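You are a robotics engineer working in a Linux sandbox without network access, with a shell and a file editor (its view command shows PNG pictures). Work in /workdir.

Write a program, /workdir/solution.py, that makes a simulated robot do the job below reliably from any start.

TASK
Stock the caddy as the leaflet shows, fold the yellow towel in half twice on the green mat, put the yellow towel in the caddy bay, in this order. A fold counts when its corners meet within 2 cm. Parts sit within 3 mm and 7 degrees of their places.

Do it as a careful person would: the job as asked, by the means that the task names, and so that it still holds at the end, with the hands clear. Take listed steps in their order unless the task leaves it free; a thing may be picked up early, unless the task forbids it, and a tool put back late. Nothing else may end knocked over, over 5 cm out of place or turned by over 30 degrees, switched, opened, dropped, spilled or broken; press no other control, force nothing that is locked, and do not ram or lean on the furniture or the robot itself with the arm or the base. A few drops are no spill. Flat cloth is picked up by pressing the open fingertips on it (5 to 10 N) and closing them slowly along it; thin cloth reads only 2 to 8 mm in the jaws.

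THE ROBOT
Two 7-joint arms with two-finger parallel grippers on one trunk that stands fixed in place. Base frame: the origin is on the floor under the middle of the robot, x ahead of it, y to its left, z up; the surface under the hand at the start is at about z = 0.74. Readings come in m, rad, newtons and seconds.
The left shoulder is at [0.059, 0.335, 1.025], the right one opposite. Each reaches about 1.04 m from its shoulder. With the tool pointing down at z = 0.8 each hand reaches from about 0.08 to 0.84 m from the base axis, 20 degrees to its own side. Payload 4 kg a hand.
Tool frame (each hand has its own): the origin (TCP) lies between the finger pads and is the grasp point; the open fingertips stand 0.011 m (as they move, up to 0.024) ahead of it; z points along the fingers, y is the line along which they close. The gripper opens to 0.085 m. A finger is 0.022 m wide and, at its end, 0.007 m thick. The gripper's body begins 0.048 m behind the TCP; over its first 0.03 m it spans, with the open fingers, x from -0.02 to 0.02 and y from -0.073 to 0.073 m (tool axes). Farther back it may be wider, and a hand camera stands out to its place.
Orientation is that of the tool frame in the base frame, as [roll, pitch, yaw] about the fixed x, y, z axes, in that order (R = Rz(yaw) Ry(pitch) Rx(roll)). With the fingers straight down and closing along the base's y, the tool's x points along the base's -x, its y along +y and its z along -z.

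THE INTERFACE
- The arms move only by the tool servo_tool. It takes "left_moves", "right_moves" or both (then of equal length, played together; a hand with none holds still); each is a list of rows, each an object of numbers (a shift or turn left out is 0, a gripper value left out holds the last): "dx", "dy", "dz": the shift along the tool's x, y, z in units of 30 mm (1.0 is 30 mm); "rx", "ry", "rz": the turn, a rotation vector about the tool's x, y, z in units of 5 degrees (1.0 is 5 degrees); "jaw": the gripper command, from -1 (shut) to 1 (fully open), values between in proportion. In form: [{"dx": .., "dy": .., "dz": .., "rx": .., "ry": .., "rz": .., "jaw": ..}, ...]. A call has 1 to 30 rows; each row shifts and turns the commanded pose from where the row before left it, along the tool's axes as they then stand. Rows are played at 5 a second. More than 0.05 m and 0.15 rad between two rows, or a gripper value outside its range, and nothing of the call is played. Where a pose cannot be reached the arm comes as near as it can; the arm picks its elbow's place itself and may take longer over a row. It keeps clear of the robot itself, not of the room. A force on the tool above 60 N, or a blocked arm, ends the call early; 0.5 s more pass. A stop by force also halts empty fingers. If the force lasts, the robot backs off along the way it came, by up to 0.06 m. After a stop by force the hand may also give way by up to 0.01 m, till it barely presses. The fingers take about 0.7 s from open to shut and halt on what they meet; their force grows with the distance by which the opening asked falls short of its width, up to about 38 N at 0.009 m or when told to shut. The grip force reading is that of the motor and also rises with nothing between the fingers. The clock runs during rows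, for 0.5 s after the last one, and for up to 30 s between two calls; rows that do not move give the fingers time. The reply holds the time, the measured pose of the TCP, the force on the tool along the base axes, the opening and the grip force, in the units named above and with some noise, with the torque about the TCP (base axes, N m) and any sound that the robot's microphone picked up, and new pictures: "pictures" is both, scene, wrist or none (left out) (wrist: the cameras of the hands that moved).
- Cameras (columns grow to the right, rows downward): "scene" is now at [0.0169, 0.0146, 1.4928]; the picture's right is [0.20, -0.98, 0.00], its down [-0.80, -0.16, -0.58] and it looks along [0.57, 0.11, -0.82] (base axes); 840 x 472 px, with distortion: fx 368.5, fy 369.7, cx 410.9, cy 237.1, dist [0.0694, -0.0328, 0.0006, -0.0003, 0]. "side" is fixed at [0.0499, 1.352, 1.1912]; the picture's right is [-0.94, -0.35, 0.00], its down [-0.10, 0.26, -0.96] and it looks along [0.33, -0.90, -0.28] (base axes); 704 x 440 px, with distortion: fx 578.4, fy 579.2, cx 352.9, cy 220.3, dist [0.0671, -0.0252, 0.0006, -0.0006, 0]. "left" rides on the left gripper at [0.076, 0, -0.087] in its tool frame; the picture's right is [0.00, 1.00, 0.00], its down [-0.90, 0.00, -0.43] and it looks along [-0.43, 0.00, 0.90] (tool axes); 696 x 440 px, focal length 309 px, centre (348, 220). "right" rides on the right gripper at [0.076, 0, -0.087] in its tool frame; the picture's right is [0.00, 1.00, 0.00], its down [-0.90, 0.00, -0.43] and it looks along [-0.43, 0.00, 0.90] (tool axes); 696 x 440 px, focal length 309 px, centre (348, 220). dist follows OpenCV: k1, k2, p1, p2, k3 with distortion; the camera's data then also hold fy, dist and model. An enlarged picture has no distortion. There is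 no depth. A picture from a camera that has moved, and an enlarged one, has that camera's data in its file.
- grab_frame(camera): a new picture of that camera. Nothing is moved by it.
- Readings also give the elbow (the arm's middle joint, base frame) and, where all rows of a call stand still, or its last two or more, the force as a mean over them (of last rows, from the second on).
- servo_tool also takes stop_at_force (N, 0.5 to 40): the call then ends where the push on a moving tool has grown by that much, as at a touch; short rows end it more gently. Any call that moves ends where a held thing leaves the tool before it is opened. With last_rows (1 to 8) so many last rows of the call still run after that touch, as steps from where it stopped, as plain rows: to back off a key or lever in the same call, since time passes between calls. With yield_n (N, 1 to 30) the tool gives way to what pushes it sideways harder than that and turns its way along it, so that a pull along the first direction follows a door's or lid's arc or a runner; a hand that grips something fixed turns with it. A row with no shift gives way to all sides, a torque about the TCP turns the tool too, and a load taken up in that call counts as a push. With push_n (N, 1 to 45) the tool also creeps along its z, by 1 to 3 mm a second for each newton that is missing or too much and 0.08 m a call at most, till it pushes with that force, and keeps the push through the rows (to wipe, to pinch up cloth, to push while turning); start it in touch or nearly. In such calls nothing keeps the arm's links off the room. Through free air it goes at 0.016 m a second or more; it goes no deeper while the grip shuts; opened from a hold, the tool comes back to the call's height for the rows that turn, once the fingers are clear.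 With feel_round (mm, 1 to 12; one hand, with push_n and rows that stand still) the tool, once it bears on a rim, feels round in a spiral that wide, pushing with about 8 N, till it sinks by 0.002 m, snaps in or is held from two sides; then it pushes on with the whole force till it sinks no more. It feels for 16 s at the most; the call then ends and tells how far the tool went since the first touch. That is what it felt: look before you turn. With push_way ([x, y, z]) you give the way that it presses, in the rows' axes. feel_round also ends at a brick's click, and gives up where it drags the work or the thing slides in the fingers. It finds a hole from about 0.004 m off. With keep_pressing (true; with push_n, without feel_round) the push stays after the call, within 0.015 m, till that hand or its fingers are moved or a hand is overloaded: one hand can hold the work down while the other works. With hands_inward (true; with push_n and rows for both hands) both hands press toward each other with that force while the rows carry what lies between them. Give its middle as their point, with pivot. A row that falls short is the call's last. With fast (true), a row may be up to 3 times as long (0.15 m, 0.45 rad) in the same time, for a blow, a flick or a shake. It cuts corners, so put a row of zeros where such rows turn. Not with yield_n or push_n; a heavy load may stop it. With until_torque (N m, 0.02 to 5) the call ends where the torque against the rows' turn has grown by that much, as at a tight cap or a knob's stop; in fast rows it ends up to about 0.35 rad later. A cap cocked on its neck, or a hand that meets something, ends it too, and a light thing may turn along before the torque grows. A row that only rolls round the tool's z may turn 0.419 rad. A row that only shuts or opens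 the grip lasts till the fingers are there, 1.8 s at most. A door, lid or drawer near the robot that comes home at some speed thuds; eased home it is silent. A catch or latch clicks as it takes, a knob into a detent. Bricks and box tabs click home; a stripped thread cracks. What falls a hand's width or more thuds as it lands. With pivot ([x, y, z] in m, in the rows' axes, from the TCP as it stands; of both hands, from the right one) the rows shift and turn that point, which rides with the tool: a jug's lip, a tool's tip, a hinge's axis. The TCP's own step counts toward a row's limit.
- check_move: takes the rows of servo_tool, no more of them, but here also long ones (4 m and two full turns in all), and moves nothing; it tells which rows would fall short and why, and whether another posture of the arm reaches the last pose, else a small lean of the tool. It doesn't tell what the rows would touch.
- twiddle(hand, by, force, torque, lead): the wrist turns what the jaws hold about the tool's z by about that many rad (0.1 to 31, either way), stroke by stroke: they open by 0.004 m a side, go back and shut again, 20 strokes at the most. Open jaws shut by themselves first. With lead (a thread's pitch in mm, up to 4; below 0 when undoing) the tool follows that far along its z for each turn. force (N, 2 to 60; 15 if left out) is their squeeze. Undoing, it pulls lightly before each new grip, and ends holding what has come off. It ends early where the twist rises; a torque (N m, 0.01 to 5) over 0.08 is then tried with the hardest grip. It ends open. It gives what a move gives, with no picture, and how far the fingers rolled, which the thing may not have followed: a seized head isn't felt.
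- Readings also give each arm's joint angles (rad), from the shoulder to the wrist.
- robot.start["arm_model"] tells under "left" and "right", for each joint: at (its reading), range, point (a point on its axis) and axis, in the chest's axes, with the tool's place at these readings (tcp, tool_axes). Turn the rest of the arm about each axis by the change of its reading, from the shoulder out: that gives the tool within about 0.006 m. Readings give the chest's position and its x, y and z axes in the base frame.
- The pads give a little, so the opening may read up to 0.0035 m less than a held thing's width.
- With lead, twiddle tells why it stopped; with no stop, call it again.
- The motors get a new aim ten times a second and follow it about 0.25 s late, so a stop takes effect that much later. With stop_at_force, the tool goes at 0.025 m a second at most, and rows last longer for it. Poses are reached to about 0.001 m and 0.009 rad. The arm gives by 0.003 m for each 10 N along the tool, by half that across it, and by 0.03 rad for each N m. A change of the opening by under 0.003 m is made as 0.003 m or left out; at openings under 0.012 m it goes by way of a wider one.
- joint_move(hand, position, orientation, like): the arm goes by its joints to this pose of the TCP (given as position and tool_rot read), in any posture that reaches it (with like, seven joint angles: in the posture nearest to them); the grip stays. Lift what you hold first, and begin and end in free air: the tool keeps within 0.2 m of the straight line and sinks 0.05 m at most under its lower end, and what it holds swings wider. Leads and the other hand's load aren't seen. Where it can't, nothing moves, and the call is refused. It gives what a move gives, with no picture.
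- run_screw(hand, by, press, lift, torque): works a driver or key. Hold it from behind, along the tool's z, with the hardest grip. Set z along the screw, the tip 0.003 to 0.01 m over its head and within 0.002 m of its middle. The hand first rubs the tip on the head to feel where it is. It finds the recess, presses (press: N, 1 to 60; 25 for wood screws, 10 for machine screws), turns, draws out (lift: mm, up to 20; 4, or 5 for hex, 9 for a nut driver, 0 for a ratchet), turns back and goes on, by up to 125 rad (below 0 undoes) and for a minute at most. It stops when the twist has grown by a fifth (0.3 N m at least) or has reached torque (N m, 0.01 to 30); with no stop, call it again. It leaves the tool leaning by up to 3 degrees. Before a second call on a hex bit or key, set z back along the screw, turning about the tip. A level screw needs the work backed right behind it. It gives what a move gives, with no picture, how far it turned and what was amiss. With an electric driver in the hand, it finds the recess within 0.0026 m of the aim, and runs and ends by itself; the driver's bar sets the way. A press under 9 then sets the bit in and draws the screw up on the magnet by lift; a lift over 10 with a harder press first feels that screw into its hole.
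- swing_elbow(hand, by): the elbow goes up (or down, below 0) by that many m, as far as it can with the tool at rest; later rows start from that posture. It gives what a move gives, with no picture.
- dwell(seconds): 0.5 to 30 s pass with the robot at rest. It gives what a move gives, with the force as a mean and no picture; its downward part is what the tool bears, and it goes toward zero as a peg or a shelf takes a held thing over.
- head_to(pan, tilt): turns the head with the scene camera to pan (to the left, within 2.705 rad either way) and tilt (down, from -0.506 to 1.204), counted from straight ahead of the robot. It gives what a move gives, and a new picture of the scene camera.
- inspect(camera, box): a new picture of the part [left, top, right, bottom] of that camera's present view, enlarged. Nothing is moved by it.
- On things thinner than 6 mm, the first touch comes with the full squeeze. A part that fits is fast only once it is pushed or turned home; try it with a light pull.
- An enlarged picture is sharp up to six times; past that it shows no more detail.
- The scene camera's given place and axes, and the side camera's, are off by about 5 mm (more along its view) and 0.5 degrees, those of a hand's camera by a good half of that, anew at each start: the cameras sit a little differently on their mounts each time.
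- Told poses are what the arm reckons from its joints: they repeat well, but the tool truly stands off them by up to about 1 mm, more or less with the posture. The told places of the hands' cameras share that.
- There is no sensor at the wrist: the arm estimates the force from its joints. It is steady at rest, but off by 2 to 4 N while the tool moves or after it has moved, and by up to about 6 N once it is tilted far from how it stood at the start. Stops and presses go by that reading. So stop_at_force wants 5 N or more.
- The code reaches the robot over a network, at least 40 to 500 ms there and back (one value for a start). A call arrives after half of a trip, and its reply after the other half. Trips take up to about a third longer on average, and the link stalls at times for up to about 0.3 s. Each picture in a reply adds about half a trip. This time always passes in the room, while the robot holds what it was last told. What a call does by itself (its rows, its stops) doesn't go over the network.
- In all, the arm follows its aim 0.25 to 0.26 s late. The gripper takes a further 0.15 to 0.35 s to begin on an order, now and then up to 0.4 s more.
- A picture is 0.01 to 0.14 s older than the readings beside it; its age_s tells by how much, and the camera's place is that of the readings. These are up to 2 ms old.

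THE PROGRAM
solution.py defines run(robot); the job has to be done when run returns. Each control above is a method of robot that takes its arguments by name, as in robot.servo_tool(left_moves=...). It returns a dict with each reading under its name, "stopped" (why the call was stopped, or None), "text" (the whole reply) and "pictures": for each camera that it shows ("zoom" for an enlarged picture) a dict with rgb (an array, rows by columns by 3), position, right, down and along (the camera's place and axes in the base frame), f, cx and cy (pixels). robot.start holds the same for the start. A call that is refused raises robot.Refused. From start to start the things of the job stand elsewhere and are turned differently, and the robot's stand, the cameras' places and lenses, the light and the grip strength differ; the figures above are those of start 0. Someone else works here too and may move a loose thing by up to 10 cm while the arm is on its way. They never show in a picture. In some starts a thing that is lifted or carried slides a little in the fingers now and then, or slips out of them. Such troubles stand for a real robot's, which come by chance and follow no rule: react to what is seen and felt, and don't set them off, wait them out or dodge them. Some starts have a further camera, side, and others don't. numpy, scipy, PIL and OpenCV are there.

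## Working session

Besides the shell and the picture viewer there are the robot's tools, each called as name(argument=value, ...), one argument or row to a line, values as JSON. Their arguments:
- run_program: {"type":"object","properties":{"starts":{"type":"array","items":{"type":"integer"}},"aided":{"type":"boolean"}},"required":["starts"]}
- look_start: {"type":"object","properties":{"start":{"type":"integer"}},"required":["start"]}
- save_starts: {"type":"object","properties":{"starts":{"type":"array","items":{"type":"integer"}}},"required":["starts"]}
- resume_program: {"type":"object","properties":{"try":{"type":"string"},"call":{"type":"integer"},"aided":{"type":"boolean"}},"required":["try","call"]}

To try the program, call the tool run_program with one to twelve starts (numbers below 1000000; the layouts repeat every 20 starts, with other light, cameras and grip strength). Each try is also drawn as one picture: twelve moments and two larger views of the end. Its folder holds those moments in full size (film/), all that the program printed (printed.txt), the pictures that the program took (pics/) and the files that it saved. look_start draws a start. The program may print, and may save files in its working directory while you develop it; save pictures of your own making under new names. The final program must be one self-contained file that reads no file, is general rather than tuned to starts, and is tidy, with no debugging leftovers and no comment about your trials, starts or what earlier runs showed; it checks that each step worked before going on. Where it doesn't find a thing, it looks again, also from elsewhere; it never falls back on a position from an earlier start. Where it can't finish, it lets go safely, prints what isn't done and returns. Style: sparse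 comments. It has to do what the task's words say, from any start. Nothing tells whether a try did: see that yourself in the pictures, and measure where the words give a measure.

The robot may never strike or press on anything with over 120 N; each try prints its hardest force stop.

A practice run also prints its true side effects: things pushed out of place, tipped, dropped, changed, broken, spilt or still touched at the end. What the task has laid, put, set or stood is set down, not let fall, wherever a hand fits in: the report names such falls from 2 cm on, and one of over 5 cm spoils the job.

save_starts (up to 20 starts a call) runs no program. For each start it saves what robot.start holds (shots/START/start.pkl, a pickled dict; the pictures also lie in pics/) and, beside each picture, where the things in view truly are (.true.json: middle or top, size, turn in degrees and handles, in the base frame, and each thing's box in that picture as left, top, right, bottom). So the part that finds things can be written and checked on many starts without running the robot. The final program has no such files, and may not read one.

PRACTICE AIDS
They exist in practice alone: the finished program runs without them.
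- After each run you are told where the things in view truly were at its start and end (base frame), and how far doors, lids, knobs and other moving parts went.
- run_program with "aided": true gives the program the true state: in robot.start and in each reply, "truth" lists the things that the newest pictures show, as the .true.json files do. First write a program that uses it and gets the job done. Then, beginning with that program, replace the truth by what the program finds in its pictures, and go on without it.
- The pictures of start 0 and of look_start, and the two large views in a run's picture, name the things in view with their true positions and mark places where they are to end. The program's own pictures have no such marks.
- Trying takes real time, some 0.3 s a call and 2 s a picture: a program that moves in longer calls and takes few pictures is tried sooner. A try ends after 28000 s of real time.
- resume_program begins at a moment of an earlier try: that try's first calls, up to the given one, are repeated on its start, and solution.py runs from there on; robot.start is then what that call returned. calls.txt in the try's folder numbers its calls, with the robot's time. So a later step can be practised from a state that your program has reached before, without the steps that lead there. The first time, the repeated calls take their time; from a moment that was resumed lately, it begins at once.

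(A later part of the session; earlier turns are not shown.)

```bash
cd /workdir; cat src/see.py src/caddy.py src/cloth.py
```

```text
class Plan:
    """A level grid of points round a centre; rows run along x and columns along y."""

    def __init__(self, centre, half, step, z):
        self.n = 2 * int(half / step) + 1
        self.step, self.z = step, z
        self.origin = np.asarray(centre[:2], float) - step * (self.n // 2)
        i, j = np.mgrid[:self.n, :self.n]
        self.points = np.dstack([self.origin[0] + step * i, self.origin[1] + step * j, np.full(i.shape, z)])

    def xy(self, cols_rows):
        return self.origin + self.step * np.asarray(cols_rows, float)[..., ::-1]

    def cell(self, xy):
        return ((np.asarray(xy, float)[..., :2] - self.origin) / self.step)[..., ::-1]

    def fill(self, polygon):
        mask = np.zeros((self.n, self.n), np.uint8)
        cv2.fillPoly(mask, [np.round(16 * self.cell(polygon)).astype(np.int32)], 1, shift=4)
        return mask > 0


def disc(r):
    return cv2.getStructuringElement(cv2.MORPH_ELLIPSE, (2 * r + 1, 2 * r + 1))


def opened(mask, r):
    return cv2.morphologyEx(mask.astype(np.uint8), cv2.MORPH_OPEN, disc(r)) > 0


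def closed(mask, r):
    return cv2.morphologyEx(mask.astype(np.uint8), cv2.MORPH_CLOSE, disc(r)) > 0


def grown(mask, r):
    return (cv2.dilate if r > 0 else cv2.erode)(mask.astype(np.uint8), disc(abs(r))) > 0


def largest(mask):
    labels, n = ndimage.label(mask)
    return labels == 1 + np.argmax(np.bincount(labels.ravel())[1:]) if n else mask


def outline(mask):
    contours = cv2.findContours(mask.astype(np.uint8), cv2.RETR_EXTERNAL, cv2.CHAIN_APPROX_NONE)[0]
    return max(contours, key=len)[:, 0].astype(float)


def chroma(rgb, blur=1.0):
    """Log ratios red over green and green over blue, and the brightness."""
    f = cv2.GaussianBlur(rgb.astype(np.float32), (0, 0), blur) + 4
    return np.log(f[..., 0] / f[..., 1]), np.log(f[..., 1] / f[..., 2]), f.mean(-1)


TABLE, MAT, FLOOR, BLOCK = 0.74, 0.742, 0.744, 0.770
BORE_TOP = BLOCK - 0.003
HOLES = np.array([[127.0, 82.3, 18.4], [127.0, 23.1, 18.4], [127.0, -38.0, 21.4], [127.0, -90.2, 6.9],
                  [65.7, 78.4, 16.4], [65.7, 20.3, 13.8], [65.7, -32.0, 7.3], [65.7, -82.1, 7.3]]) / 1000
BAY = np.array([-0.056, 0.0])


def placed(pose, local):
    """Points of a frame with this x, y and turn."""
    return np.asarray(local, float) @ turn(UP, pose[2])[:2, :2].T + pose[:2]


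def ring(n):
    return heading(np.arange(n) * 2 * np.pi / n).T


def caddy_guess(view):
    """The caddy's pose from its red bay and dark holes, and how well they match."""
    plan = Plan((0.55, -0.1), 0.5, 0.004, 0.76)
    rg, gb, light = chroma(view.sample(plan.points), 0.6)
    red = np.clip((rg - gb - 0.2) / 0.3, 0, 1) * (light > 15)
    model = Plan((0, 0), 0.22, plan.step, 0)
    best = (-1.0,)
    for angle in np.radians(np.arange(-40, 41, 4)):
        box = lambda x0, x1, y: model.fill(placed([0, 0, angle], [(x0, -y), (x1, -y), (x1, y), (x0, y)])).astype(np.float32)
        bay, rest = box(-0.152, 0.03, 0.105), box(-0.18, 0.15, 0.135) - box(-0.158, 0.04, 0.111)
        score = cv2.filter2D(red, -1, bay / bay.sum() - rest / rest.sum(), borderType=cv2.BORDER_CONSTANT)
        best = max(best, (float(score.max()), *plan.points.reshape(-1, 3)[score.argmax(), :2], angle))
    return np.array(best[1:]), best[0]


def bore(view, light, centre, radius, reach=0.003):
    """The middle of the dark bore near this place, and the share of its rim that was seen."""
    dirs, steps = ring(48), np.arange(-reach - 0.001, reach + 0.00101, 0.0002)
    xy = centre + dirs[:, None] * (radius + steps)[:, None]
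    rise = ndimage.gaussian_filter1d(view.sample(np.dstack([xy, np.full(xy.shape[:2], BORE_TOP)]), light), 2.5, order=1)[:, 5:-5]
    edge, strength = steps[5:-5][rise.argmax(1)], rise.max(1)
    weight = clear = np.clip(strength / 0.012, 0, 1) ** 2
    design = np.c_[dirs, np.ones(len(dirs))]
    for scale in (0.002, 0.001, 0.0006, 0.0005):
        fit = np.linalg.solve(design.T * weight @ design + np.diag([0.01, 0.01, 1.0]), design.T * weight @ edge)
        weight = clear / (1 + ((edge - design @ fit) / scale) ** 4)
    return centre + fit[:2], float(weight.mean()), fit[2]


def find_holes(view, pose, empty, reach=0.015, sway=0.0):
    """The middles of those empty holes that show clearly, by their numbers."""
    light = np.log(view.rgb[..., :2].astype(np.float32).mean(-1) + 8)
    plan = Plan(placed(pose, (0.096, 0.0)), 0.13 + reach, 0.001, BORE_TOP)
    level = cv2.GaussianBlur(view.sample(plan.points, light), (0, 0), 1.2)
    slopes = [np.tanh(s / 0.04) for s in np.gradient(level)]
    model, dirs, best = Plan((0, 0), 0.125, plan.step, 0), ring(60), (-1e9,)
    for angle in pose[2] + np.arange(-sway, sway + 0.001, 0.025):
        kernels = np.zeros((2, model.n, model.n), np.float32)
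        for x, y, r in HOLES[empty]:
            cols, rows = np.round(model.cell(placed([0, 0, angle], (x - 0.096, y)) + r * dirs)).astype(int).T
            kernels[:, rows, cols] = dirs.T
        score = sum(cv2.filter2D(s, -1, k) for s, k in zip(slopes, kernels))[130:-130, 130:-130]
        best = max(best, (float(score.max()), *plan.points[130:-130, 130:-130].reshape(-1, 3)[score.argmax(), :2], angle))
    found = {}
    for i in empty:
        centre = placed(np.array(best[1:]), HOLES[i, :2] - (0.096, 0.0))
        for span in (0.004, 0.002):
            centre, seen, dr = bore(view, light, centre, HOLES[i, 2], span)
        if seen > 0.6:
            found[i] = centre
            DR.append((i, dr, seen))
    return found


DR = []


def fitted(pose, found):
    """The caddy's pose through the holes that were found; with few of them it keeps its turn."""
    holes, seen = HOLES[list(found), :2], np.array(list(found.values()))
    misfit = lambda q: np.r_[(placed(q, holes) - seen).ravel(), 0.012 * (q[2] - pose[2])]
    return least_squares(misfit, pose, loss="soft_l1", f_scale=0.001).x


def mount_error(views, pose):
    """How a hand's camera really sits, as a shift and a turn in its own axes, from several views of the holes."""
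    seen = []
    for view in views:
        found = find_holes(view, pose, range(len(HOLES)), 0.025, 0.08)
        if len(found) >= 4:
            seen.append((view, list(found), view.project([at(xy, BORE_TOP) for xy in found.values()])))
    if len(seen) < 3:
        return None

    def misfit(q):
        parts = [(v.corrected(q[:6]).project(np.c_[placed(q[6:], HOLES[i, :2]), np.full(len(i), BORE_TOP)]) - px).ravel() for v, i, px in seen]
        return np.concatenate(parts + [1.5 * q[:6] / [0.002, 0.002, 0.004, 0.003, 0.003, 0.003]])

    q = least_squares(misfit, np.r_[np.zeros(6), pose], x_scale=0.001, loss="soft_l1", f_scale=1.5).x
    return q[:6], q[6:]



SIDE = 0.30
PINCH = 0.04


def left_of(v):
    return np.array([-v[1], v[0]])


class Cloth:
    """The towel's outline as seen from above."""

    def __init__(self, view, mat, z=MAT + 0.003):
        self.plan = plan = Plan(mat, 0.36, 0.0015, z)
        rg, gb, light = chroma(view.sample(plan.points))
        on_mat = np.abs(plan.points[..., :2] - mat[:2]).max(-1) < 0.195
        green = on_mat & (light > 15) & (rg < np.percentile(rg[on_mat], 20) + 0.08)
        rg, gb = rg - np.median(rg[green]), gb - np.median(gb[green])
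        yellow = (gb > 0.42) & (rg > 0.12) & (rg < 0.65) | on_mat & (rg > 0.2) & (gb > 0.05)
        self.mask = ndimage.binary_fill_holes(largest(closed(opened(yellow, 2), 2)))
        self.area = self.mask.sum() * plan.step ** 2
        if self.area < 0.002:
            return
        self.depth = ndimage.distance_transform_edt(self.mask) * plan.step
        rim = ndimage.gaussian_filter1d(plan.xy(outline(self.mask)), 1.5, axis=0, mode="wrap")
        if np.sum(rim[:, 0] * np.roll(rim[:, 1], -1) - rim[:, 1] * np.roll(rim[:, 0], -1)) < 0:
            rim = rim[::-1]
        run = np.r_[0, np.cumsum(np.linalg.norm(np.diff(rim, axis=0), axis=1))]
        self.rim = np.c_[tuple(np.interp(np.arange(0, run[-1], 0.002), run, c) for c in rim.T)]
        self.centre = plan.points[self.mask][:, :2].mean(0)

    def inside(self, xy):
        c = self.plan.cell(xy)
        return ndimage.map_coordinates(self.depth, [c[..., 1], c[..., 0]], order=1)

    def bend(self, k):
        """The left turn of the outline at each point, between chords of k points."""
        a, b = self.rim - np.roll(self.rim, k, 0), np.roll(self.rim, -k, 0) - self.rim
        return np.arctan2(a[:, 0] * b[:, 1] - a[:, 1] * b[:, 0], (a * b).sum(1))

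    def tips(self):
        """Points that stick out: index on the outline, and how much each is like a free corner."""
        near, mid, far = self.bend(6), self.bend(14), self.bend(30)
        both = near + mid
        peaks = np.flatnonzero((both == ndimage.maximum_filter1d(both, 21, mode="wrap")) & (both > 0.7))
        odd = ((near - 1.4) ** 2 + (mid - 1.5) ** 2 + (far - 1.55) ** 2) / 0.35 ** 2
        return [(i, float(np.exp(-odd[i] / 2))) for i in peaks]

    def inward(self, i):
        n = len(self.rim)
        return left_of(unit(self.rim[(i + 14) % n] - self.rim[i - 14]))

    def stray(self, i, j):
        """How far the outline from i on to j strays from a straight line."""
        part = np.roll(self.rim, -i, 0)[:(j - i) % len(self.rim) + 1]
        return float(np.abs((part - part[0]) @ left_of(unit(part[-1] - part[0]))).max())

    def foothold(self, corner, closing, w):
        """The point nearest to the corner at which both fingertips rest on cloth."""
        grid = corner + np.mgrid[-0.07:0.07:0.002, -0.07:0.07:0.002].reshape(2, -1).T
        tips = np.array([s * (w / 2 + 0.003) * closing + t * left_of(closing) for s in (-1, 1) for t in (-0.007, 0.007)])
        lack = np.maximum(0.003 - self.inside(grid[:, None] + tips), 0).sum(1)
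        return grid[np.argmin(np.linalg.norm(grid - corner, axis=1) + 12 * lack)]
```

```bash
cd /workdir; cat exp/dbg.py exp/s1.py; cat tmp/t1.py tmp/t5.py; cat mont.py crop.py
```

```text
def log(*a):
    with open("log.txt", "a") as f:
        print(*a, file=f)


def thing(b, name):
    for t in b.state.get("truth", []):
        if t["name"] == name:
            return t


def towel(b):
    return thing(b, "yellow towel")


def mm(v):
    return np.round(np.asarray(v, float) * 1000).astype(int).tolist()


def show(b, tag="", hands=HANDS):
    s = b.state
    log(tag, "t", s["clock"], (s.get("stopped") or "")[:70])
    for h in hands:
        y, l = yaw_lean(b.rot(h))
        log("   ", h, mm(s[h + "_position"]), "yaw %.0f lean %.0f" % (np.degrees(y), np.degrees(norm(l))), "F", s[h + "_force"], "w", s[h + "_gripper_width"], "g", s[h + "_grasp_force"])
    t = towel(b)
    if t:
        log("    towel", mm(t["own_corners"]), t["lies_open"], t["top_z"])


def snap(b, name, reply, cam):
    cv2.imwrite(name + ".jpg", reply["pictures"][cam]["rgb"][:, :, ::-1])


STARTS = {0: [0.508, 0.193, 1.005], 1: [0.45, 0.095, 1.029], 2: [0.453, 0.084, 1.061], 3: [0.452, 0.084, 1.046], 4: [0.527, 0.132, 0.983], 5: [0.376, 0.025, 1.019], 6: [0.446, 0.108, 1.071], 7: [0.416, 0.197, 1.076], 8: [0.447, 0.108, 1.051], 9: [0.376, 0.011, 0.992], 10: [0.437, 0.143, 1.067], 11: [0.449, 0.097, 1.047], 12: [0.454, 0.074, 1.091], 13: [0.52, 0.159, 1.017], 14: [0.455, 0.068, 1.055], 15: [0.451, 0.093, 1.083], 16: [0.514, 0.176, 1.03], 17: [0.505, 0.2, 1.036], 18: [0.375, 0.033, 1.035], 19: [0.449, 0.097, 1.035]}


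def which(robot):
    return min(STARTS, key=lambda k: norm(np.subtract(STARTS[k], robot.start["left_position"])))


def drawing(name, v, c, marks=()):
    im = v.sample(c.plan.points)[:, :, ::-1].copy()
    for p in marks:
        cv2.circle(im, tuple(map(int, c.plan.cell(p))), 5, (255, 0, 0), 2)
    im = im[::-1, ::-1].copy()
    n = c.plan.n - 1
    for i, q in c.tips():
        p = (n - c.plan.cell(c.rim[i])).astype(int)
        cv2.circle(im, tuple(map(int, p)), 3, (0, 0, 255), 1)
        cv2.putText(im, '%d' % (q * 100), (int(p[0]) + 4, int(p[1])), 0, 0.45, (255, 255, 255), 1)
    im = im[50:-50, 50:-50].copy()
    cv2.putText(im, '%.2f' % (c.area / .09), (320, 16), 0, 0.6, (255, 255, 255), 2)
    cv2.imwrite(name + ".jpg", im)


_note = Body.note


def note(self, reply):
    for line in reply.get("text", "").split("\n"):
        if not line.startswith(("clock", "left_", "right_", "chest", "head", "left joints", "right joints", "taken")) and "times; it has" not in line and line:
            log("      >", reply.get("clock"), line[:260])
    return _note(self, reply)


Body.note = note


# name, radius at the grip, widest radius, height, foot, grip height
KINDS = {"oil": ("mix oil bottle", 0.018, 0.018, 0.098, TABLE, 0.062), "stab": ("fuel stabilizer bottle", 0.021, 0.021, 0.112, TABLE, 0.072),
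         "gauge": ("tire gauge", 0.006, 0.009, 0.127, FLOOR, 0.095), "jar": ("grease jar", 0.017, 0.017, 0.058, TABLE, 0.058),
         "socket": ("plug socket", 0.0135, 0.0135, 0.063, TABLE, 0.06), "plug": ("long spark plug", 0.006, 0.012, 0.086, FLOOR, 0.075)}
ORDER = ["oil", "oil", "stab", "gauge", "jar", "socket", "plug", "plug"]


def eye_pose(hand, target, yaw, dist, ahead=0.03, lean=(0.0, 0.0)):
    for extra in sorted(np.arange(-0.8, 1.2, 0.04), key=abs):
        R = down(yaw, np.asarray(lean) + extra * heading(outward(hand, target)))
        p = target - R @ [ahead, 0, dist]
        if in_reach(hand, p, R):
            break
    return p, R


def grab(b, cam):
    return View(b.note(b.robot.grab_frame(camera=cam))["pictures"][cam])


def parts(b, name):
    return [t for t in b.state["truth"] if t["name"] == name]


def ways(xy, z, w, posts, lean):
    out = []
    for yaw in np.radians(np.arange(0, 360, 10)):
        R = down(yaw, -lean * heading(yaw))
        p = at(xy, z)
        if abs(roll("right", p, yaw)) < 2.5 and in_reach("right", p, R, 0.02) and in_reach("right", p + 0.06 * UP, R, 0.01):
            gap = gap_to_posts(hand_balls(p, R, w), posts)
            out.append((0.05 * abs(roll("right", p, yaw)) + 100 * max(0, 0.015 - gap), yaw, gap))
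    return out


def status(b, tag, name, near):
    ts = parts(b, name)
    p, R = b.pos("right"), b.rot("right")
    t = min(ts, key=lambda t: norm(np.array(t["centre"]) - near)) if ts else None
    log(tag, b.state["clock"], (b.state["stopped"] or "")[:60], mm(p), "F", b.state["right_force"], "w", b.width("right"), t and (mm(R.T @ (t["centre"] - p)), "tilt", t["tilt"], "yaw", t["yaw"], t["foot_top_z"][0]))


def run(robot):
    b = Body(robot)
    c = np.array(thing(b, "tractor caddy")["centre"])
    pose = np.array([c[0], c[1], 0.0])
    block = at(placed(pose, (0.092, 0)), BLOCK)
    park = {"left": at(c[:2] + [-0.05, 0.4], 1.05), "right": np.array([0.45, c[1] - 0.35, 1.05])}
    for h, other in (HANDS, HANDS[::-1]):
        o = outward(h, block) + np.pi
        b.go({other: [(park[other], reaching(other, park[other], outward(other, park[other]) + np.pi), 0.085)]}, speed=0.24)
        for dy, d in ((-1.5, 0.13), (0, 0.2), (1.5, 0.13)):
            b.move(h, *eye_pose(h, block, o + dy, d), 0.085, speed=0.24)
            grab(b, h)
    area = at(placed(pose, (0.02, -0.24)), 0.78)
    for yaw, lean in ((np.pi / 2, (0.0, 0.0)), (np.pi, (0.4, 0.0))):
        b.move("right", *eye_pose("right", area, yaw, 0.3, 0.06, lean), speed=0.24)
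        grab(b, "right")
    grab(b, "scene")
    known = [dict(kind=k, xy=np.array(t["centre"][:2])) for k, v in KINDS.items() for t in parts(b, v[0])]
    leaflet = [(c[0] + 0.27 + 0.27 * (z - TABLE), c[1] + dy, 0.02, z) for dy in np.arange(-0.3, 0.2, 0.02) for z in (0.8, 0.9, 1.005)]
    done = []
    for i, kind in enumerate(ORDER):
        name, r, rmax, height, foot, grip = KINDS[kind]
        part = next(p for p in known if p["kind"] == kind and p not in done) if False else [p for p in known if p["kind"] == kind and not p.get("done")][0]
        posts = leaflet + [(*p["xy"], KINDS[p["kind"]][2], FLOOR + KINDS[p["kind"]][3]) for p in known if p is not part]
        hole = placed(pose, HOLES[i, :2])
        w = 2 * r + 0.018
        best = None
        for lean in (0, 0.1, -0.1, 0.2, -0.2, 0.3, -0.3, 0.4, -0.4, 0.5, 0.6):
            for f in ways(part["xy"], foot + grip, w, posts, lean):
                for g in ways(hole, FLOOR + grip, 2 * r + 0.008, posts, lean) if f[0] < 1.5 else []:
                    if kind == "plug" and abs(wrap(6 * (g[1] - f[1] + np.pi / 2))) > 0.1:
                        continue
                    cost = f[0] + g[0] + abs(lean) + 0.02 * abs(f[1] - g[1])
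                    if best is None or cost < best[0]:
                        best = cost, lean, f, g
            if best and best[0] < abs(lean) + 0.2:
                break
        _, lean, f, g = best
        R0, R1 = (down(y, -lean * heading(y)) for y in (f[1], g[1]))
        log("==", i, kind, "lean", lean, "yaws", np.degrees([f[1], g[1]]).round(), "gaps", mm([f[2], g[2]]))
        p0 = at(part["xy"], foot + grip)
        hover = at(part["xy"], max(0.915, foot + height + 0.06)) - 0.09 * at(R0[:2, 2], 0)
        b.move("right", hover, reaching("right", hover, *yaw_lean(R0)), 0.07, speed=0.24)
        grab(b, "right")
        t = min(parts(b, name), key=lambda t: norm(np.array(t["centre"][:2]) - part["xy"]))
        if norm(np.array(t["centre"][:2]) - part["xy"]) > 0.003:
            log("MOVED", mm(np.array(t["centre"][:2]) - part["xy"]))
        p0 = at(t["centre"][:2], foot + grip)
        b.go({"right": [(p0 - 0.07 * R0[:, 2], R0, w), (p0,)]}, speed=0.12)
        status(b, "at", name, p0)
        b.move("right", w=0.0)
        status(b, "shut", name, p0)
        top = 0.89 + grip
        b.go({"right": [(p0 + 0.05 * UP,), (at(p0, top), reaching("right", at(p0, top), *yaw_lean(R0)))]}, speed=0.15, pictures="wrist")
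        status(b, "up", name, b.pos("right"))
        cc = np.array(thing(b, "tractor caddy")["centre"] if thing(b, "tractor caddy") else c)
        hole = placed(np.r_[cc[:2], 0], HOLES[i, :2])
        b.go({"right": [(at(hole, top), reaching("right", at(hole, top), *yaw_lean(R1))), (at(hole, BLOCK + grip + 0.008), R1)]}, speed=0.15, pictures="wrist")
        status(b, "over", name, b.pos("right"))
        b.move("right", at(hole, FLOOR + grip - 0.001), speed=0.025, stop_at_force=7)
        status(b, "in", name, b.pos("right"))
        b.move("right", w=2 * r + 0.008)
        up = at(hole, 0.93) - 0.08 * at(R1[:2, 2], 0)
        b.go({"right": [(b.pos("right") - 0.05 * R1[:, 2],), (up, reaching("right", up, *yaw_lean(R1)))]}, speed=0.15, pictures="wrist")
        t = min(parts(b, name), key=lambda t: norm(np.array(t["centre"][:2]) - hole))
        cc = thing(b, "tractor caddy")
        log("left at", mm(np.array(t["centre"][:2]) - cc["centre"][:2]), t["foot_top_z"], "tilt", t["tilt"], "yaw", t["yaw"], "caddy", mm(np.array(cc["centre"]) - c), cc["yaw"])
        part["done"], part["xy"] = True, hole
import sys,glob,json; sys.path.insert(0,'tmp')
from lib import *
def load(f):
    j=json.load(open(f[:-4]+'.json')); j=j.get('camera',j)
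    j['rgb']=cv2.imread(f)[:,:,::-1]
    return View(j)
def caddy(s):
    for f in glob.glob(f'shots/{s%20}/pics/*.true.json'):
        for t in json.load(open(f))['things']:
            if t['name']=='tractor caddy': return np.array(t['centre'])
def draw(v,c,W=380):
    im=v.sample(c.plan.points)[:,:,::-1].copy()
    cv2.polylines(im,[np.round(c.plan.cell(c.rim)).astype(np.int32)],True,(255,0,0),1)
    marks=[(c.plan.cell(c.rim[i]),q) for i,q in c.tips()]
    im=im[::-1,::-1].copy(); n=c.plan.n-1
    for p,q in marks:
        p=(n-p).astype(int); cv2.circle(im,tuple(map(int,p)),4,(0,0,255),1); cv2.putText(im,'%d'%(q*100),(int(p[0])+4,int(p[1])),0,0.5,(255,255,255),1)
    im=im[50:-50,50:-50].copy()
    cv2.putText(im,'%.2f'%(c.area/.09),(4,16),0,0.6,(255,255,255),2)
    return im
if __name__=='__main__':
    out=[]
    for s in range(8):
        mat=caddy(s)+[.025,.345,0]
        for n in ('001','010','019'):
            v=load(f'runs/005_start{s}/pics/{n}_left.png'); out.append(draw(v,Cloth(v,mat)))
    cv2.imwrite('tmp/m.png',np.vstack([np.hstack(out[i:i+6]) for i in range(0,24,6)]))
from t1 import *
import pickle
cal=pickle.load(open('tmp/cal.pkl','rb'))
def things(s):
    d={}
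    for f in glob.glob(f'shots/{s%20}/pics/*.true.json'):
        for t in json.load(open(f))['things']: d[t['name'],str(t.get('centre'))]=t
    return list(d.values())
if __name__=='__main__':
  out=[]
  for name in ('mix oil bottle','fuel stabilizer bottle','grease jar','plug socket','tire gauge','long spark plug'):
    c=[]
    for s in range(20,32):
        for cam in HANDS:
            for f in sorted(glob.glob(f'runs/019_start{s}/pics/*_{cam}.png'))[1:6 if cam=='right' else 4]:
                v=load(f).corrected(cal[s,cam])
                for t in things(s):
                    if t['name']!=name: continue
                    p=np.array(t['centre']); px=v.project([at(p,z) for z in t['foot_top_z']])
                    if (px>10).all() and (px<[686,300]).all(): c.append((norm(px[0]-px[1]),v,t))
    c.sort(key=lambda x:-x[0])
    for _,v,t in c[:2]:
        p=np.array(t['centre']); e=at(left_of(unit((p-v.pos)[:2])),0)
        zz,yy=np.mgrid[0.14:-0.01:-0.0002,-0.03:0.03:0.0002]
        im=v.sample(at(p,t['foot_top_z'][0])+zz[...,None]*UP+yy[...,None]*e)[:,:,::-1].copy()
        for z in range(0,140,10):
            cv2.line(im,(0,700-5*z),(12,700-5*z),(255,255,255),1); cv2.putText(im,str(z),(14,704-5*z),0,.4,(255,255,255),1)
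        for y in range(-20,21,10): cv2.line(im,(150+5*y,735),(150+5*y,750),(255,255,255),1)
        d=v.pos-p; cv2.putText(im,'el %.0f'%np.degrees(np.arctan2(d[2],norm(d[:2]))),(200,20),0,.6,(255,255,255),2)
        out.append(im)
  cv2.imwrite('tmp/m.png',np.vstack([np.hstack(out[0::2]),np.hstack(out[1::2])]))
import sys, glob, cv2, numpy as np, os
# usage: mont.py run[,run] cols width pattern...
cols=int(sys.argv[2]); W=int(sys.argv[3]); H=int(W*float(os.environ.get('AR',0.6)))
fs=[]
for r in sys.argv[1].split(','):
  for d in ([r] if os.path.isdir(r) else [f'runs/{r}'] if os.path.isdir(f'runs/{r}') else sorted(glob.glob(f'runs/{r}*'))):
    for p in sys.argv[4:]:
        fs+=sorted(glob.glob(f'{d}/pics/{p}*.png')) or sorted(glob.glob(f'{d}/{p}*.png')) or sorted(glob.glob(f'{d}/{p}*.jpg'))
ims=[]
for f in fs:
    im=cv2.imread(f); s=min(W/im.shape[1],H/im.shape[0])
    im=cv2.resize(im,None,fx=s,fy=s,interpolation=cv2.INTER_AREA if s<1 else cv2.INTER_CUBIC)
    c=np.zeros((H,W,3),np.uint8); c[:min(H,im.shape[0]),:min(W,im.shape[1])]=im[:H,:W]
    n=f.split('/')[1].split('start')[-1]+':'+os.path.basename(f)[:-4]
    cv2.putText(c,n,(4,14),0,0.45,(0,0,0),3); cv2.putText(c,n,(4,14),0,0.45,(255,255,255),1)
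    ims.append(c)
while len(ims)%cols: ims.append(np.zeros((H,W,3),np.uint8))
cv2.imwrite(os.environ.get('OUT','tmp/m.png'),np.vstack([np.hstack(ims[i:i+cols]) for i in range(0,len(ims),cols)]))
print(len(fs))
import sys, glob, cv2, numpy as np, os
# usage: crop.py run cols x0 y0 x1 y1 scale pattern
run, cols = sys.argv[1], int(sys.argv[2]); x0, y0, x1, y1 = map(int, sys.argv[3:7]); s = float(sys.argv[7])
fs = [f for d in sorted(glob.glob(f'runs/{run}*')) for p in sys.argv[8:] for f in sorted(glob.glob(f'{d}/pics/{p}.png'))][int(os.environ.get('SKIP', 0)):]
ims = []
for f in fs:
    im = cv2.resize(cv2.imread(f)[y0:y1, x0:x1], None, fx=s, fy=s, interpolation=cv2.INTER_CUBIC)
    cv2.putText(im, os.path.basename(f)[:-4], (4, 14), 0, 0.5, (255, 255, 255), 1); ims.append(im)
while len(ims) % cols: ims.append(np.zeros_like(ims[0]))
cv2.imwrite('tmp/m.png', np.vstack([np.hstack(ims[i:i + cols]) for i in range(0, len(ims), cols)]))
```

```bash
cd /workdir; cat exp/t8.py exp/t9.py
```

```text
def survey(b, mat):
    o = outward("left", mat)
    p = at(mat[:2] - 0.12 * heading(o), 1.12)
    q = np.array([min(mat[0], 0.5), mat[1] - 0.42, 1.05])
    b.go({"left": [(p, down(o + np.pi, 0.42 * heading(o)), 0.085)], "right": [(q, down(outward("right", q) + np.pi), 0.05)]}, speed=0.24)
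    return View(b.note(b.robot.grab_frame(camera="left"))["pictures"]["left"])


def holds(cloth, hand, corner, closing, posts, then=0.0, w=PINCH):
    """Ways to pinch near this corner, best first, as cost, point and orientation."""
    found = []
    for off in np.radians([0, 10, -10, 20, -20, 30, -30, 45, -45, 60, -60, 75, -75, 90]):
        xy = cloth.foothold(corner, heading(closing + off), w)
        for yaw in (closing + off + np.pi / 2, closing + off - np.pi / 2):
            r = roll(hand, xy, yaw)
            if abs(r) > 2.6 or abs(r + then) > 2.45:
                continue
            for lean in np.arange(-0.5, 0.9, 0.1):
                R = down(yaw, -lean * heading(yaw))
                p = at(xy, MAT + 0.011 * abs(np.sin(lean))) - tip(w) * R[:, 2]
                balls = hand_balls(p, R, w)
                if in_reach(hand, p, R) and in_reach(hand, p + 0.07 * UP, R) and gap_to_posts(balls, posts) > 0.008:
                    found.append((abs(off) + 0.5 * abs(lean) + 0.05 * abs(r) + 10 * norm(xy - corner), p, R, np.r_[balls, arm_balls(hand, p, R)]))
    return sorted(found, key=lambda f: f[0])


def pinch(b, grips, inward, w=PINCH, force=6):
    b.go({h: [(at(p, max(b.pos(h)[2], 0.93)), reaching(h, at(p, max(b.pos(h)[2], 0.93)), *yaw_lean(R)), w), (p + 0.07 * UP, R), (p + 0.005 * UP,)] for h, (p, R) in grips.items()}, speed=0.22)
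    rows = {}
    for h, (p, R) in grips.items():
        share = float(np.clip(1.4 * R[:2, 1] @ inward[h], -1, 1))
        share = np.copysign(max(abs(share), 0.1), share)
        ws = np.linspace(w, 0.012, int(w / 0.007))
        rows[h] = [{"jaw": b.jaw[h]}] * 3 + [{"dy": share * (a - c) / 2 / 0.03, "jaw": 2 * c / MAX_OPEN - 1} for a, c in zip(ws, ws[1:])]
    b.play(rows, push_n=force)
    b.go({h: [(b.pos(h) + z * UP, None, 0.0) for z in (0.001, 0.0015, 0.002, 0.0025, 0.003, 0.0035, 0.004, 0.006, 0.012)] for h in grips})
    show(b, "pinched", list(grips))


def pair(cloth, mat, posts, a, c, ia, ic, beta=np.pi / 2):
    best = None
    for (l, il), (r, ir) in (((a, ia), (c, ic)), ((c, ic), (a, ia))):
        e = unit(l - r)
        swing = wrap(np.pi / 2 - bearing(e))
        if abs(swing) > 2.0:
            continue
        n = left_of(e) * np.sign(left_of(e) @ (cloth.centre - l))
        ls = holds(cloth, "left", l, bearing(np.cos(beta) * e + np.sin(beta) * n), posts, swing)
        rs = holds(cloth, "right", r, bearing(-np.cos(beta) * e + np.sin(beta) * n), posts, swing)
        options = sorted(((f[0] + g[0] + 0.2 * abs(swing), i, j) for i, f in enumerate(ls) for j, g in enumerate(rs)))
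        for cost, i, j in options[:3000]:
            if gap_between(ls[i][3], rs[j][3]) > 0.025:
                if best is None or cost < best[0]:
                    best = cost, {"left": ls[i][1:3], "right": rs[j][1:3]}, {"left": il, "right": ir}, n, {"left": l, "right": r}
                break
    return best


def tips_of(b, h):
    return b.pos(h) + 0.024 * b.rot(h)[:, 2]


def release(b, hands, away, sweep=0.02, w=0.045):
    P = {h: b.pos(h) for h in hands}
    b.go({h: [(P[h] + at(away * w / 2 * k / 3, 0), None, w * k / 3) for k in (1, 2, 3)] + [(P[h] + at(away * (w / 2 + sweep * k / 3), 0),) for k in (1, 2, 3)] +
          [(P[h] + at(away * (w / 2 + sweep + 0.01), 0.04),), (P[h] + at(away * (w / 2 + sweep), 0.2), reaching(h, P[h] + at(away * (w / 2 + sweep), 0.2), *yaw_lean(b.rot(h))))] for h in hands})


def spread(b, mat, grips, inward, n, corners, tag, fold=None):
    pinch(b, grips, inward)
    b.go({h: [(b.pos(h) + 0.02 * UP,)] for h in HANDS})
    if min(b.width(h) for h in HANDS) < 0.001:
        log("MISSED")
        b.go({h: [(b.pos(h) - 0.02 * UP,)] for h in HANDS})
        release(b, HANDS, -n)
        return False
    tips = {h: tips_of(b, h) for h in HANDS}
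    e = (tips["left"] - tips["right"])[:2]
    mid, half, swing = (tips["left"] + tips["right"])[:2] / 2, norm(e) / 2, wrap(np.pi / 2 - bearing(e))
    yaws = {h: yaw_lean(b.rot(h)) for h in HANDS}
    body = np.sign((turn(UP, swing) @ at(n, 0))[0])
    log("held", {h: (mm((tips[h][:2] - corners[h]) @ n), mm((tips[h][:2] - corners[h]) @ unit(e))) for h in HANDS}, "apart", mm(2 * half))

    def pose(xy, z, half, share=1.0):
        out = {}
        for h, s in zip(HANDS, (1, -1)):
            q = at(xy + s * half * heading(bearing(e) + share * swing), z)
            l = (turn(UP, share * swing) @ at(yaws[h][1], 0))[:2] * (1 - 0.5 * share)
            R = reaching(h, q + 0.024 * UP, yaws[h][0] + share * swing, l)
            out[h] = (q - 0.024 * R[:, 2], R)
        return out

    def path(*steps):
        return {h: [s[h] for s in steps] for h in HANDS}

    y = mat[1] - 0.01
    trail = -body if fold == "plain" else body
    hang = np.array([mat[0] - 0.025 + 0.17 * trail, y])
    h0 = min(half - 0.008, 0.12)
    b.go(path(pose(mid, 0.9, half - 0.008, 0), *[pose(mid + (hang - mid) * k, 0.9 + 0.19 * min(1, 2 * k), h0, k) for k in (0.25, 0.5, 0.75, 1)]), speed=0.15)
    r = b.go(path(pose(hang, 1.09, 0.2)), stop_at_force=5)
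    taut = norm(tips_of(b, "left") - tips_of(b, "right")) / 2
    show(b, "taut %.3f body %d swing %.0f" % (2 * taut, body, np.degrees(swing)))
    half = taut - 0.003
    x = lambda d: hang - [trail * d, 0]
    if not fold:
        b.go(path(pose(x(0.0), 1.04, half), pose(x(0.24), 0.80, half), pose(x(0.28), 0.76, half), pose(x(0.30), 0.748, half)), speed=0.12)
        show(b, "laid")
        release(b, HANDS, np.array([-trail, 0.0]))
        return False
    b.go(path(pose(x(0.0), 1.04, half), pose(x(0.22), 0.83, half), pose(x(0.29), 0.79, half)), speed=0.12)
    show(b, "laid")
    cs = np.array(towel(b)["own_corners"])
    tail = cs[np.argsort(-trail * cs[:, 0])[:2], :2]
    goal = tail.mean(0) - [trail * 0.035, 0]
    g = lambda d: goal - [trail * d, 0]
    r = b.go(path(pose(g(0.19), 0.82, half), pose(g(0.12), 0.85, half), pose(g(0.08), 0.835, half)), speed=0.1, pictures="wrist")
    show(b, "apex")
    b.go(path(pose(g(0.02), 0.77, half), pose(g(0.0), 0.752, half)), speed=0.08)
    show(b, "folded")
    release(b, HANDS, np.array([trail, 0.0]))
    return True


def shake_out(b, cloth, mat, posts, i):
    corner, inward = cloth.rim[i], cloth.inward(i)
    o = bearing(inward)
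    _, p, R, _ = holds(cloth, "left", corner, o, posts)[0]
    pinch(b, {"left": (p, R)}, {"left": inward})
    way = unit([0.3, 1.0])
    yaw = yaw_lean(R)[0] + bearing(-way) - o
    if abs(roll("left", mat, yaw)) > 2.5:
        yaw += np.pi
    hang = mat[:2] - 0.17 * way - [0.03, 0]
    P = lambda xy, z: (at(xy, z), reaching("left", at(xy, z), yaw))
    b.go({"left": [(p + 0.1 * UP,), P(p[:2], 1.1), P(hang, 1.22)]})
    b.go({"left": [P(hang, 1.15), P(hang + 0.30 * way, 0.83), P(hang + 0.36 * way, 0.775)]}, speed=0.12)
    show(b, "dragged", ["left"])
    release(b, ["left"], way, 0.0)


def look(b, mat, tag):
    v = survey(b, mat)
    cloth = Cloth(v, mat)
    log("=== ", tag, "area %.2f" % (cloth.area / 0.09), towel(b)["lies_open"], mm(towel(b)["own_corners"]))
    return v, cloth


def one_hand(b, p, closing, lean=0.0, hand="left"):
    yaw = min((closing + np.pi / 2, closing - np.pi / 2), key=lambda y: abs(roll(hand, p, y)))
    return lambda xy, z, l=(0, 0): (lambda R: (at(xy, z) - 0.024 * R[:, 2], R))(reaching(hand, at(xy, z + 0.024), yaw, l))


def second_fold(b, mat, cloth, frac, lean):
    cs = np.array(towel(b)["own_corners"])[:, :2]
    cs = cs[np.argsort(cs[:, 1])]
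    src, dst = cs[2:], cs[:2]
    e = unit(src.mean(0) - dst.mean(0))
    n = left_of(e) * np.sign(left_of(e) @ (cloth.centre - src.mean(0)))
    depth = np.percentile((cloth.rim - src.mean(0)) @ n, 90)
    start = src[np.argmin(src @ e)] + frac * depth * n
    w = 0.045
    xy = cloth.foothold(start - (w / 2 + 0.008) * e, e, w)
    P = one_hand(b, xy, bearing(e))
    pinch(b, {"left": P(xy, MAT + 0.003)}, {"left": -e}, w)
    now = tips_of(b, "left")[:2]
    inset = (src.mean(0) - now) @ e
    goal = now - e * ((src.mean(0) - dst.mean(0)) @ e - inset - 0.035)
    log("fold2 inset", mm(inset), "from", mm(now), "to", mm(goal))
    l = lean * e
    b.go({"left": [P(now + 0.15 * (goal - now), 0.79, -l), P(now + 0.5 * (goal - now), 0.845), P(goal + 0.07 * e, 0.83, l / 2), P(goal + 0.02 * e, 0.775, l), P(goal, 0.757, l)]}, speed=0.1, pictures="scene")
    show(b, "folded2", ["left"])
    release(b, ["left"], -e)
    return e


def carry(b, mat, cloth, e, bay):
    rim = cloth.rim
    n = left_of(e)
    c = cloth.centre
    spine = c + e * ((rim - c) @ e)[np.abs((rim - c) @ n) < 0.02].max()
    w = 0.05
    xy = spine - (w / 2 + 0.002) * e
    P = one_hand(b, xy, bearing(e))
    pinch(b, {"left": P(xy, MAT + 0.006)}, {"left": -e}, w, 8)
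    now = tips_of(b, "left")[:2]
    Y = np.array([0, 1.0])
    Q = one_hand(b, bay, np.pi / 2)
    b.go({"left": [P(now - 0.03 * e, 0.82), P(now - 0.08 * e, 0.92), Q(bay - 0.07 * Y, 0.93)]}, speed=0.12, pictures="scene")
    show(b, "over", ["left"])
    b.go({"left": [Q(bay - 0.07 * Y, 0.865), Q(bay + 0.01 * Y, 0.79), Q(bay + 0.04 * Y, 0.76)]}, speed=0.08)
    show(b, "in", ["left"])
    release(b, ["left"], Y, 0.0, 0.04)


def run(robot):
    b = Body(robot)
    k = which(robot)
    c = np.array(thing(b, "tractor caddy")["centre"])
    mat = c + [0.025, 0.345, 0]
    posts = [(c[0] + dx, c[1] + 0.09, 0.022, 0.775) for dx in np.arange(-0.14, 0.15, 0.02)]
    for it in range(6):
        v, cloth = look(b, mat, it)
        tips = cloth.tips()
        options = []
        for i, qi in tips:
            for j, qj in tips:
                d = norm(cloth.rim[i] - cloth.rim[j])
                if d > 0.13:
                    options.append((min(d, 0.62 - d) - 2.5 * cloth.stray(i, j) + 0.1 * (qi + qj), i, j, min(qi, qj) > 0.3 and 0.255 < d < 0.335 and cloth.stray(i, j) < 0.015))
        plans = []
        if it:
            for s, i, j, clean in sorted(options)[::-1][:4]:
                plan = pair(cloth, mat, posts, cloth.rim[i], cloth.rim[j], cloth.inward(i), cloth.inward(j))
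                if plan:
                    plans.append((s - 0.04 * plan[0], clean, plan))
        if plans:
            _, clean, plan = max(plans, key=lambda p: p[0])
            drawing("it%d" % it, v, cloth, [p + 0.02 * R[:, 2] for p, R in plan[1].values()])
            fold = clean and cloth.area > 0.055 and ("plain" if k % 2 == 0 else "flipped")
            log("plan cost %.2f" % plan[0], fold)
            if spread(b, mat, *plan[1:], "it%d" % it, fold):
                break
        else:
            i = max(tips, key=lambda t: t[1] * 0.05 + norm(cloth.rim[t[0]] - cloth.centre))[0]
            drawing("it%d" % it, v, cloth, [cloth.rim[i]])
            shake_out(b, cloth, mat, posts, i)
    else:
        return
    v, cloth = look(b, mat, "F1")
    drawing("it6", v, cloth)
    e = second_fold(b, mat, cloth, 0.5 if k % 4 < 2 else 0.3, 0.5 if k >= 6 else 0.0)
    v, cloth = look(b, mat, "F2")
    drawing("it7", v, cloth)
    bay = c[:2] - [0.056, 0]
    carry(b, mat, cloth, e, bay)
    v = survey(b, mat - [0, 0.15, 0])
    log("=== BAY", towel(b)["lies_open"], mm(towel(b)["own_corners"]))
    cv2.imwrite("it8.jpg", v.sample(Plan(bay, 0.19, 0.001, 0.75).points)[::-1, ::-1, ::-1])


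def survey(b, mat):
    o = outward("left", mat)
    p = at(mat[:2] - 0.12 * heading(o), 1.12)
    q = np.array([min(mat[0], 0.5), mat[1] - 0.42, 1.05])
    b.go({"left": [(p, down(o + np.pi, 0.42 * heading(o)), 0.085)], "right": [(q, down(outward("right", q) + np.pi), 0.05)]}, speed=0.24)
    return View(b.note(b.robot.grab_frame(camera="left"))["pictures"]["left"])


def holds(cloth, hand, corner, closing, posts, then=0.0, w=PINCH):
    """Ways to pinch near this corner, best first, as cost, point and orientation."""
    found = []
    for off in np.radians([0, 10, -10, 20, -20, 30, -30, 45, -45, 60, -60, 75, -75, 90]):
        xy = cloth.foothold(corner, heading(closing + off), w)
        for yaw in (closing + off + np.pi / 2, closing + off - np.pi / 2):
            r = roll(hand, xy, yaw)
            if abs(r) > 2.6 or abs(r + then) > 2.45:
                continue
            for lean in np.arange(-0.5, 0.9, 0.1):
                R = down(yaw, -lean * heading(yaw))
                p = at(xy, MAT + 0.011 * abs(np.sin(lean))) - tip(w) * R[:, 2]
                balls = hand_balls(p, R, w)
                if in_reach(hand, p, R) and in_reach(hand, p + 0.07 * UP, R) and gap_to_posts(balls, posts) > 0.008:
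                    found.append((abs(off) + 0.5 * abs(lean) + 0.05 * abs(r) + 10 * norm(xy - corner), p, R, np.r_[balls, arm_balls(hand, p, R)]))
    return sorted(found, key=lambda f: f[0])


def pinch(b, grips, inward, w=PINCH, force=6):
    over = {h: at(p[:2] + [0, 0.05 * (h == "left") - 0.025], 0.93) for h, (p, R) in grips.items()}
    b.go({h: [(over[h], reaching(h, over[h], *yaw_lean(R)), w), (p + 0.07 * UP, R), (p + 0.005 * UP,)] for h, (p, R) in grips.items()}, speed=0.22)
    rows = {}
    for h, (p, R) in grips.items():
        share = float(np.clip(1.4 * R[:2, 1] @ inward[h], -1, 1))
        ws = np.linspace(w, 0.012, int(w / 0.007))
        rows[h] = [{"jaw": b.jaw[h]}] * 3 + [{"dy": share * (a - c) / 2 / 0.03, "jaw": 2 * c / MAX_OPEN - 1} for a, c in zip(ws, ws[1:])]
    b.play(rows, push_n=force)
    b.go({h: [(b.pos(h) + z * UP, None, 0.0) for z in (0.001, 0.0015, 0.002, 0.0025, 0.003, 0.0035, 0.004, 0.006, 0.012)] for h in grips})
    show(b, "pinched", list(grips))


def pair(cloth, mat, posts, a, c, ia, ic, beta=np.pi / 2):
    best = None
    for (l, il), (r, ir) in (((a, ia), (c, ic)), ((c, ic), (a, ia))):
        e = unit(l - r)
        swing = wrap(np.pi / 2 - bearing(e))
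        if abs(swing) > 2.0:
            continue
        n = left_of(e) * np.sign(left_of(e) @ (cloth.centre - l))
        ls = holds(cloth, "left", l, bearing(np.cos(beta) * e + np.sin(beta) * n), posts, swing)
        rs = holds(cloth, "right", r, bearing(-np.cos(beta) * e + np.sin(beta) * n), posts, swing)
        options = sorted(((f[0] + g[0] + 0.2 * abs(swing), i, j) for i, f in enumerate(ls) for j, g in enumerate(rs)))
        for cost, i, j in options[:3000]:
            if gap_between(ls[i][3], rs[j][3]) > 0.025:
                if best is None or cost < best[0]:
                    best = cost, {"left": ls[i][1:3], "right": rs[j][1:3]}, {"left": il, "right": ir}, n, {"left": l, "right": r}
                break
    return best


def tips_of(b, h):
    return b.pos(h) + 0.024 * b.rot(h)[:, 2]


def release(b, hands, away, sweep=0.02, w=0.045):
    P = {h: b.pos(h) for h in hands}
    b.go({h: [(P[h] + at(away * w / 2 * k / 3, 0), None, w * k / 3) for k in (1, 2, 3)] + [(P[h] + at(away * (w / 2 + sweep * k / 3), 0),) for k in (1, 2, 3)] +
          [(P[h] + at(away * (w / 2 + sweep + 0.01), 0.04),), (P[h] + at(away * (w / 2 + sweep), 0.2), reaching(h, P[h] + at(away * (w / 2 + sweep), 0.2), *yaw_lean(b.rot(h))))] for h in hands})


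def spread(b, mat, grips, inward, n, corners, tag, fold=None):
    pinch(b, grips, inward)
    b.go({h: [(b.pos(h) + 0.02 * UP,)] for h in HANDS})
    if min(b.width(h) for h in HANDS) < 0.001:
        log("MISSED")
        b.go({h: [(b.pos(h) - 0.02 * UP,)] for h in HANDS})
        release(b, HANDS, -n)
        return False
    tips = {h: tips_of(b, h) for h in HANDS}
    e = (tips["left"] - tips["right"])[:2]
    mid, half, swing = (tips["left"] + tips["right"])[:2] / 2, norm(e) / 2, wrap(np.pi / 2 - bearing(e))
    yaws = {h: yaw_lean(b.rot(h)) for h in HANDS}
    body = np.sign((turn(UP, swing) @ at(n, 0))[0])
    log("held", {h: (mm((tips[h][:2] - corners[h]) @ n), mm((tips[h][:2] - corners[h]) @ unit(e))) for h in HANDS}, "apart", mm(2 * half))

    def pose(xy, z, half, share=1.0):
        out = {}
        for h, s in zip(HANDS, (1, -1)):
            q = at(xy + s * half * heading(bearing(e) + share * swing), z)
            l = (turn(UP, share * swing) @ at(yaws[h][1], 0))[:2] * (1 - 0.5 * share)
            R = reaching(h, q + 0.024 * UP, yaws[h][0] + share * swing, l)
            out[h] = (q - 0.024 * R[:, 2], R)
        return out

    def path(*steps):
        return {h: [s[h] for s in steps] for h in HANDS}

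    y = mat[1] - 0.01
    trail = -body if fold == "plain" else body
    hang = np.array([mat[0] - 0.025 + 0.17 * trail, y])
    h0 = min(half - 0.008, 0.12)
    b.go(path(pose(mid, 0.9, half - 0.008, 0), *[pose(mid + (hang - mid) * k, 0.9 + 0.19 * min(1, 2 * k), h0, k) for k in (0.25, 0.5, 0.75, 1)]), speed=0.15)
    r = b.go(path(pose(hang, 1.09, 0.2)), stop_at_force=5)
    taut = norm(tips_of(b, "left") - tips_of(b, "right")) / 2
    show(b, "taut %.3f body %d swing %.0f" % (2 * taut, body, np.degrees(swing)))
    half = taut - 0.003
    x = lambda d: hang - [trail * d, 0]
    if not fold:
        b.go(path(pose(x(0.0), 1.04, half), pose(x(0.24), 0.80, half), pose(x(0.28), 0.76, half), pose(x(0.30), 0.748, half)), speed=0.12)
        show(b, "laid")
        release(b, HANDS, np.array([-trail, 0.0]))
        return False
    b.go(path(pose(x(0.0), 1.04, half), pose(x(0.22), 0.83, half), pose(x(0.29), 0.79, half)), speed=0.12)
    show(b, "laid")
    cs = np.array(towel(b)["own_corners"])
    tail = cs[np.argsort(-trail * cs[:, 0])[:2], :2]
    goal = tail.mean(0) - [trail * 0.035, 0]
    g = lambda d: goal - [trail * d, 0]
    r = b.go(path(pose(g(0.19), 0.82, half), pose(g(0.12), 0.85, half), pose(g(0.08), 0.835, half)), speed=0.1, pictures="wrist")
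    show(b, "apex")
    b.go(path(pose(g(0.02), 0.77, half), pose(g(0.0), 0.752, half)), speed=0.08)
    show(b, "folded")
    release(b, HANDS, np.array([trail, 0.0]))
    return True


def shake_out(b, cloth, mat, posts, i):
    corner, inward = cloth.rim[i], cloth.inward(i)
    o = bearing(inward)
    _, p, R, _ = holds(cloth, "left", corner, o, posts)[0]
    pinch(b, {"left": (p, R)}, {"left": inward})
    way = unit([0.3, 1.0])
    yaw = yaw_lean(R)[0] + bearing(-way) - o
    if abs(roll("left", mat, yaw)) > 2.5:
        yaw += np.pi
    hang = mat[:2] - 0.17 * way - [0.03, 0]
    P = lambda xy, z: (at(xy, z), reaching("left", at(xy, z), yaw))
    b.go({"left": [(p + 0.1 * UP,), P(p[:2], 1.1), P(hang, 1.22)]})
    b.go({"left": [P(hang, 1.15), P(hang + 0.30 * way, 0.83), P(hang + 0.36 * way, 0.775)]}, speed=0.12)
    show(b, "dragged", ["left"])
    release(b, ["left"], way, 0.0)


def look(b, mat, tag):
    v = survey(b, mat)
    cloth = Cloth(v, mat)
    log("=== ", tag, "area %.2f" % (cloth.area / 0.09), towel(b)["lies_open"], mm(towel(b)["own_corners"]))
    return v, cloth
```

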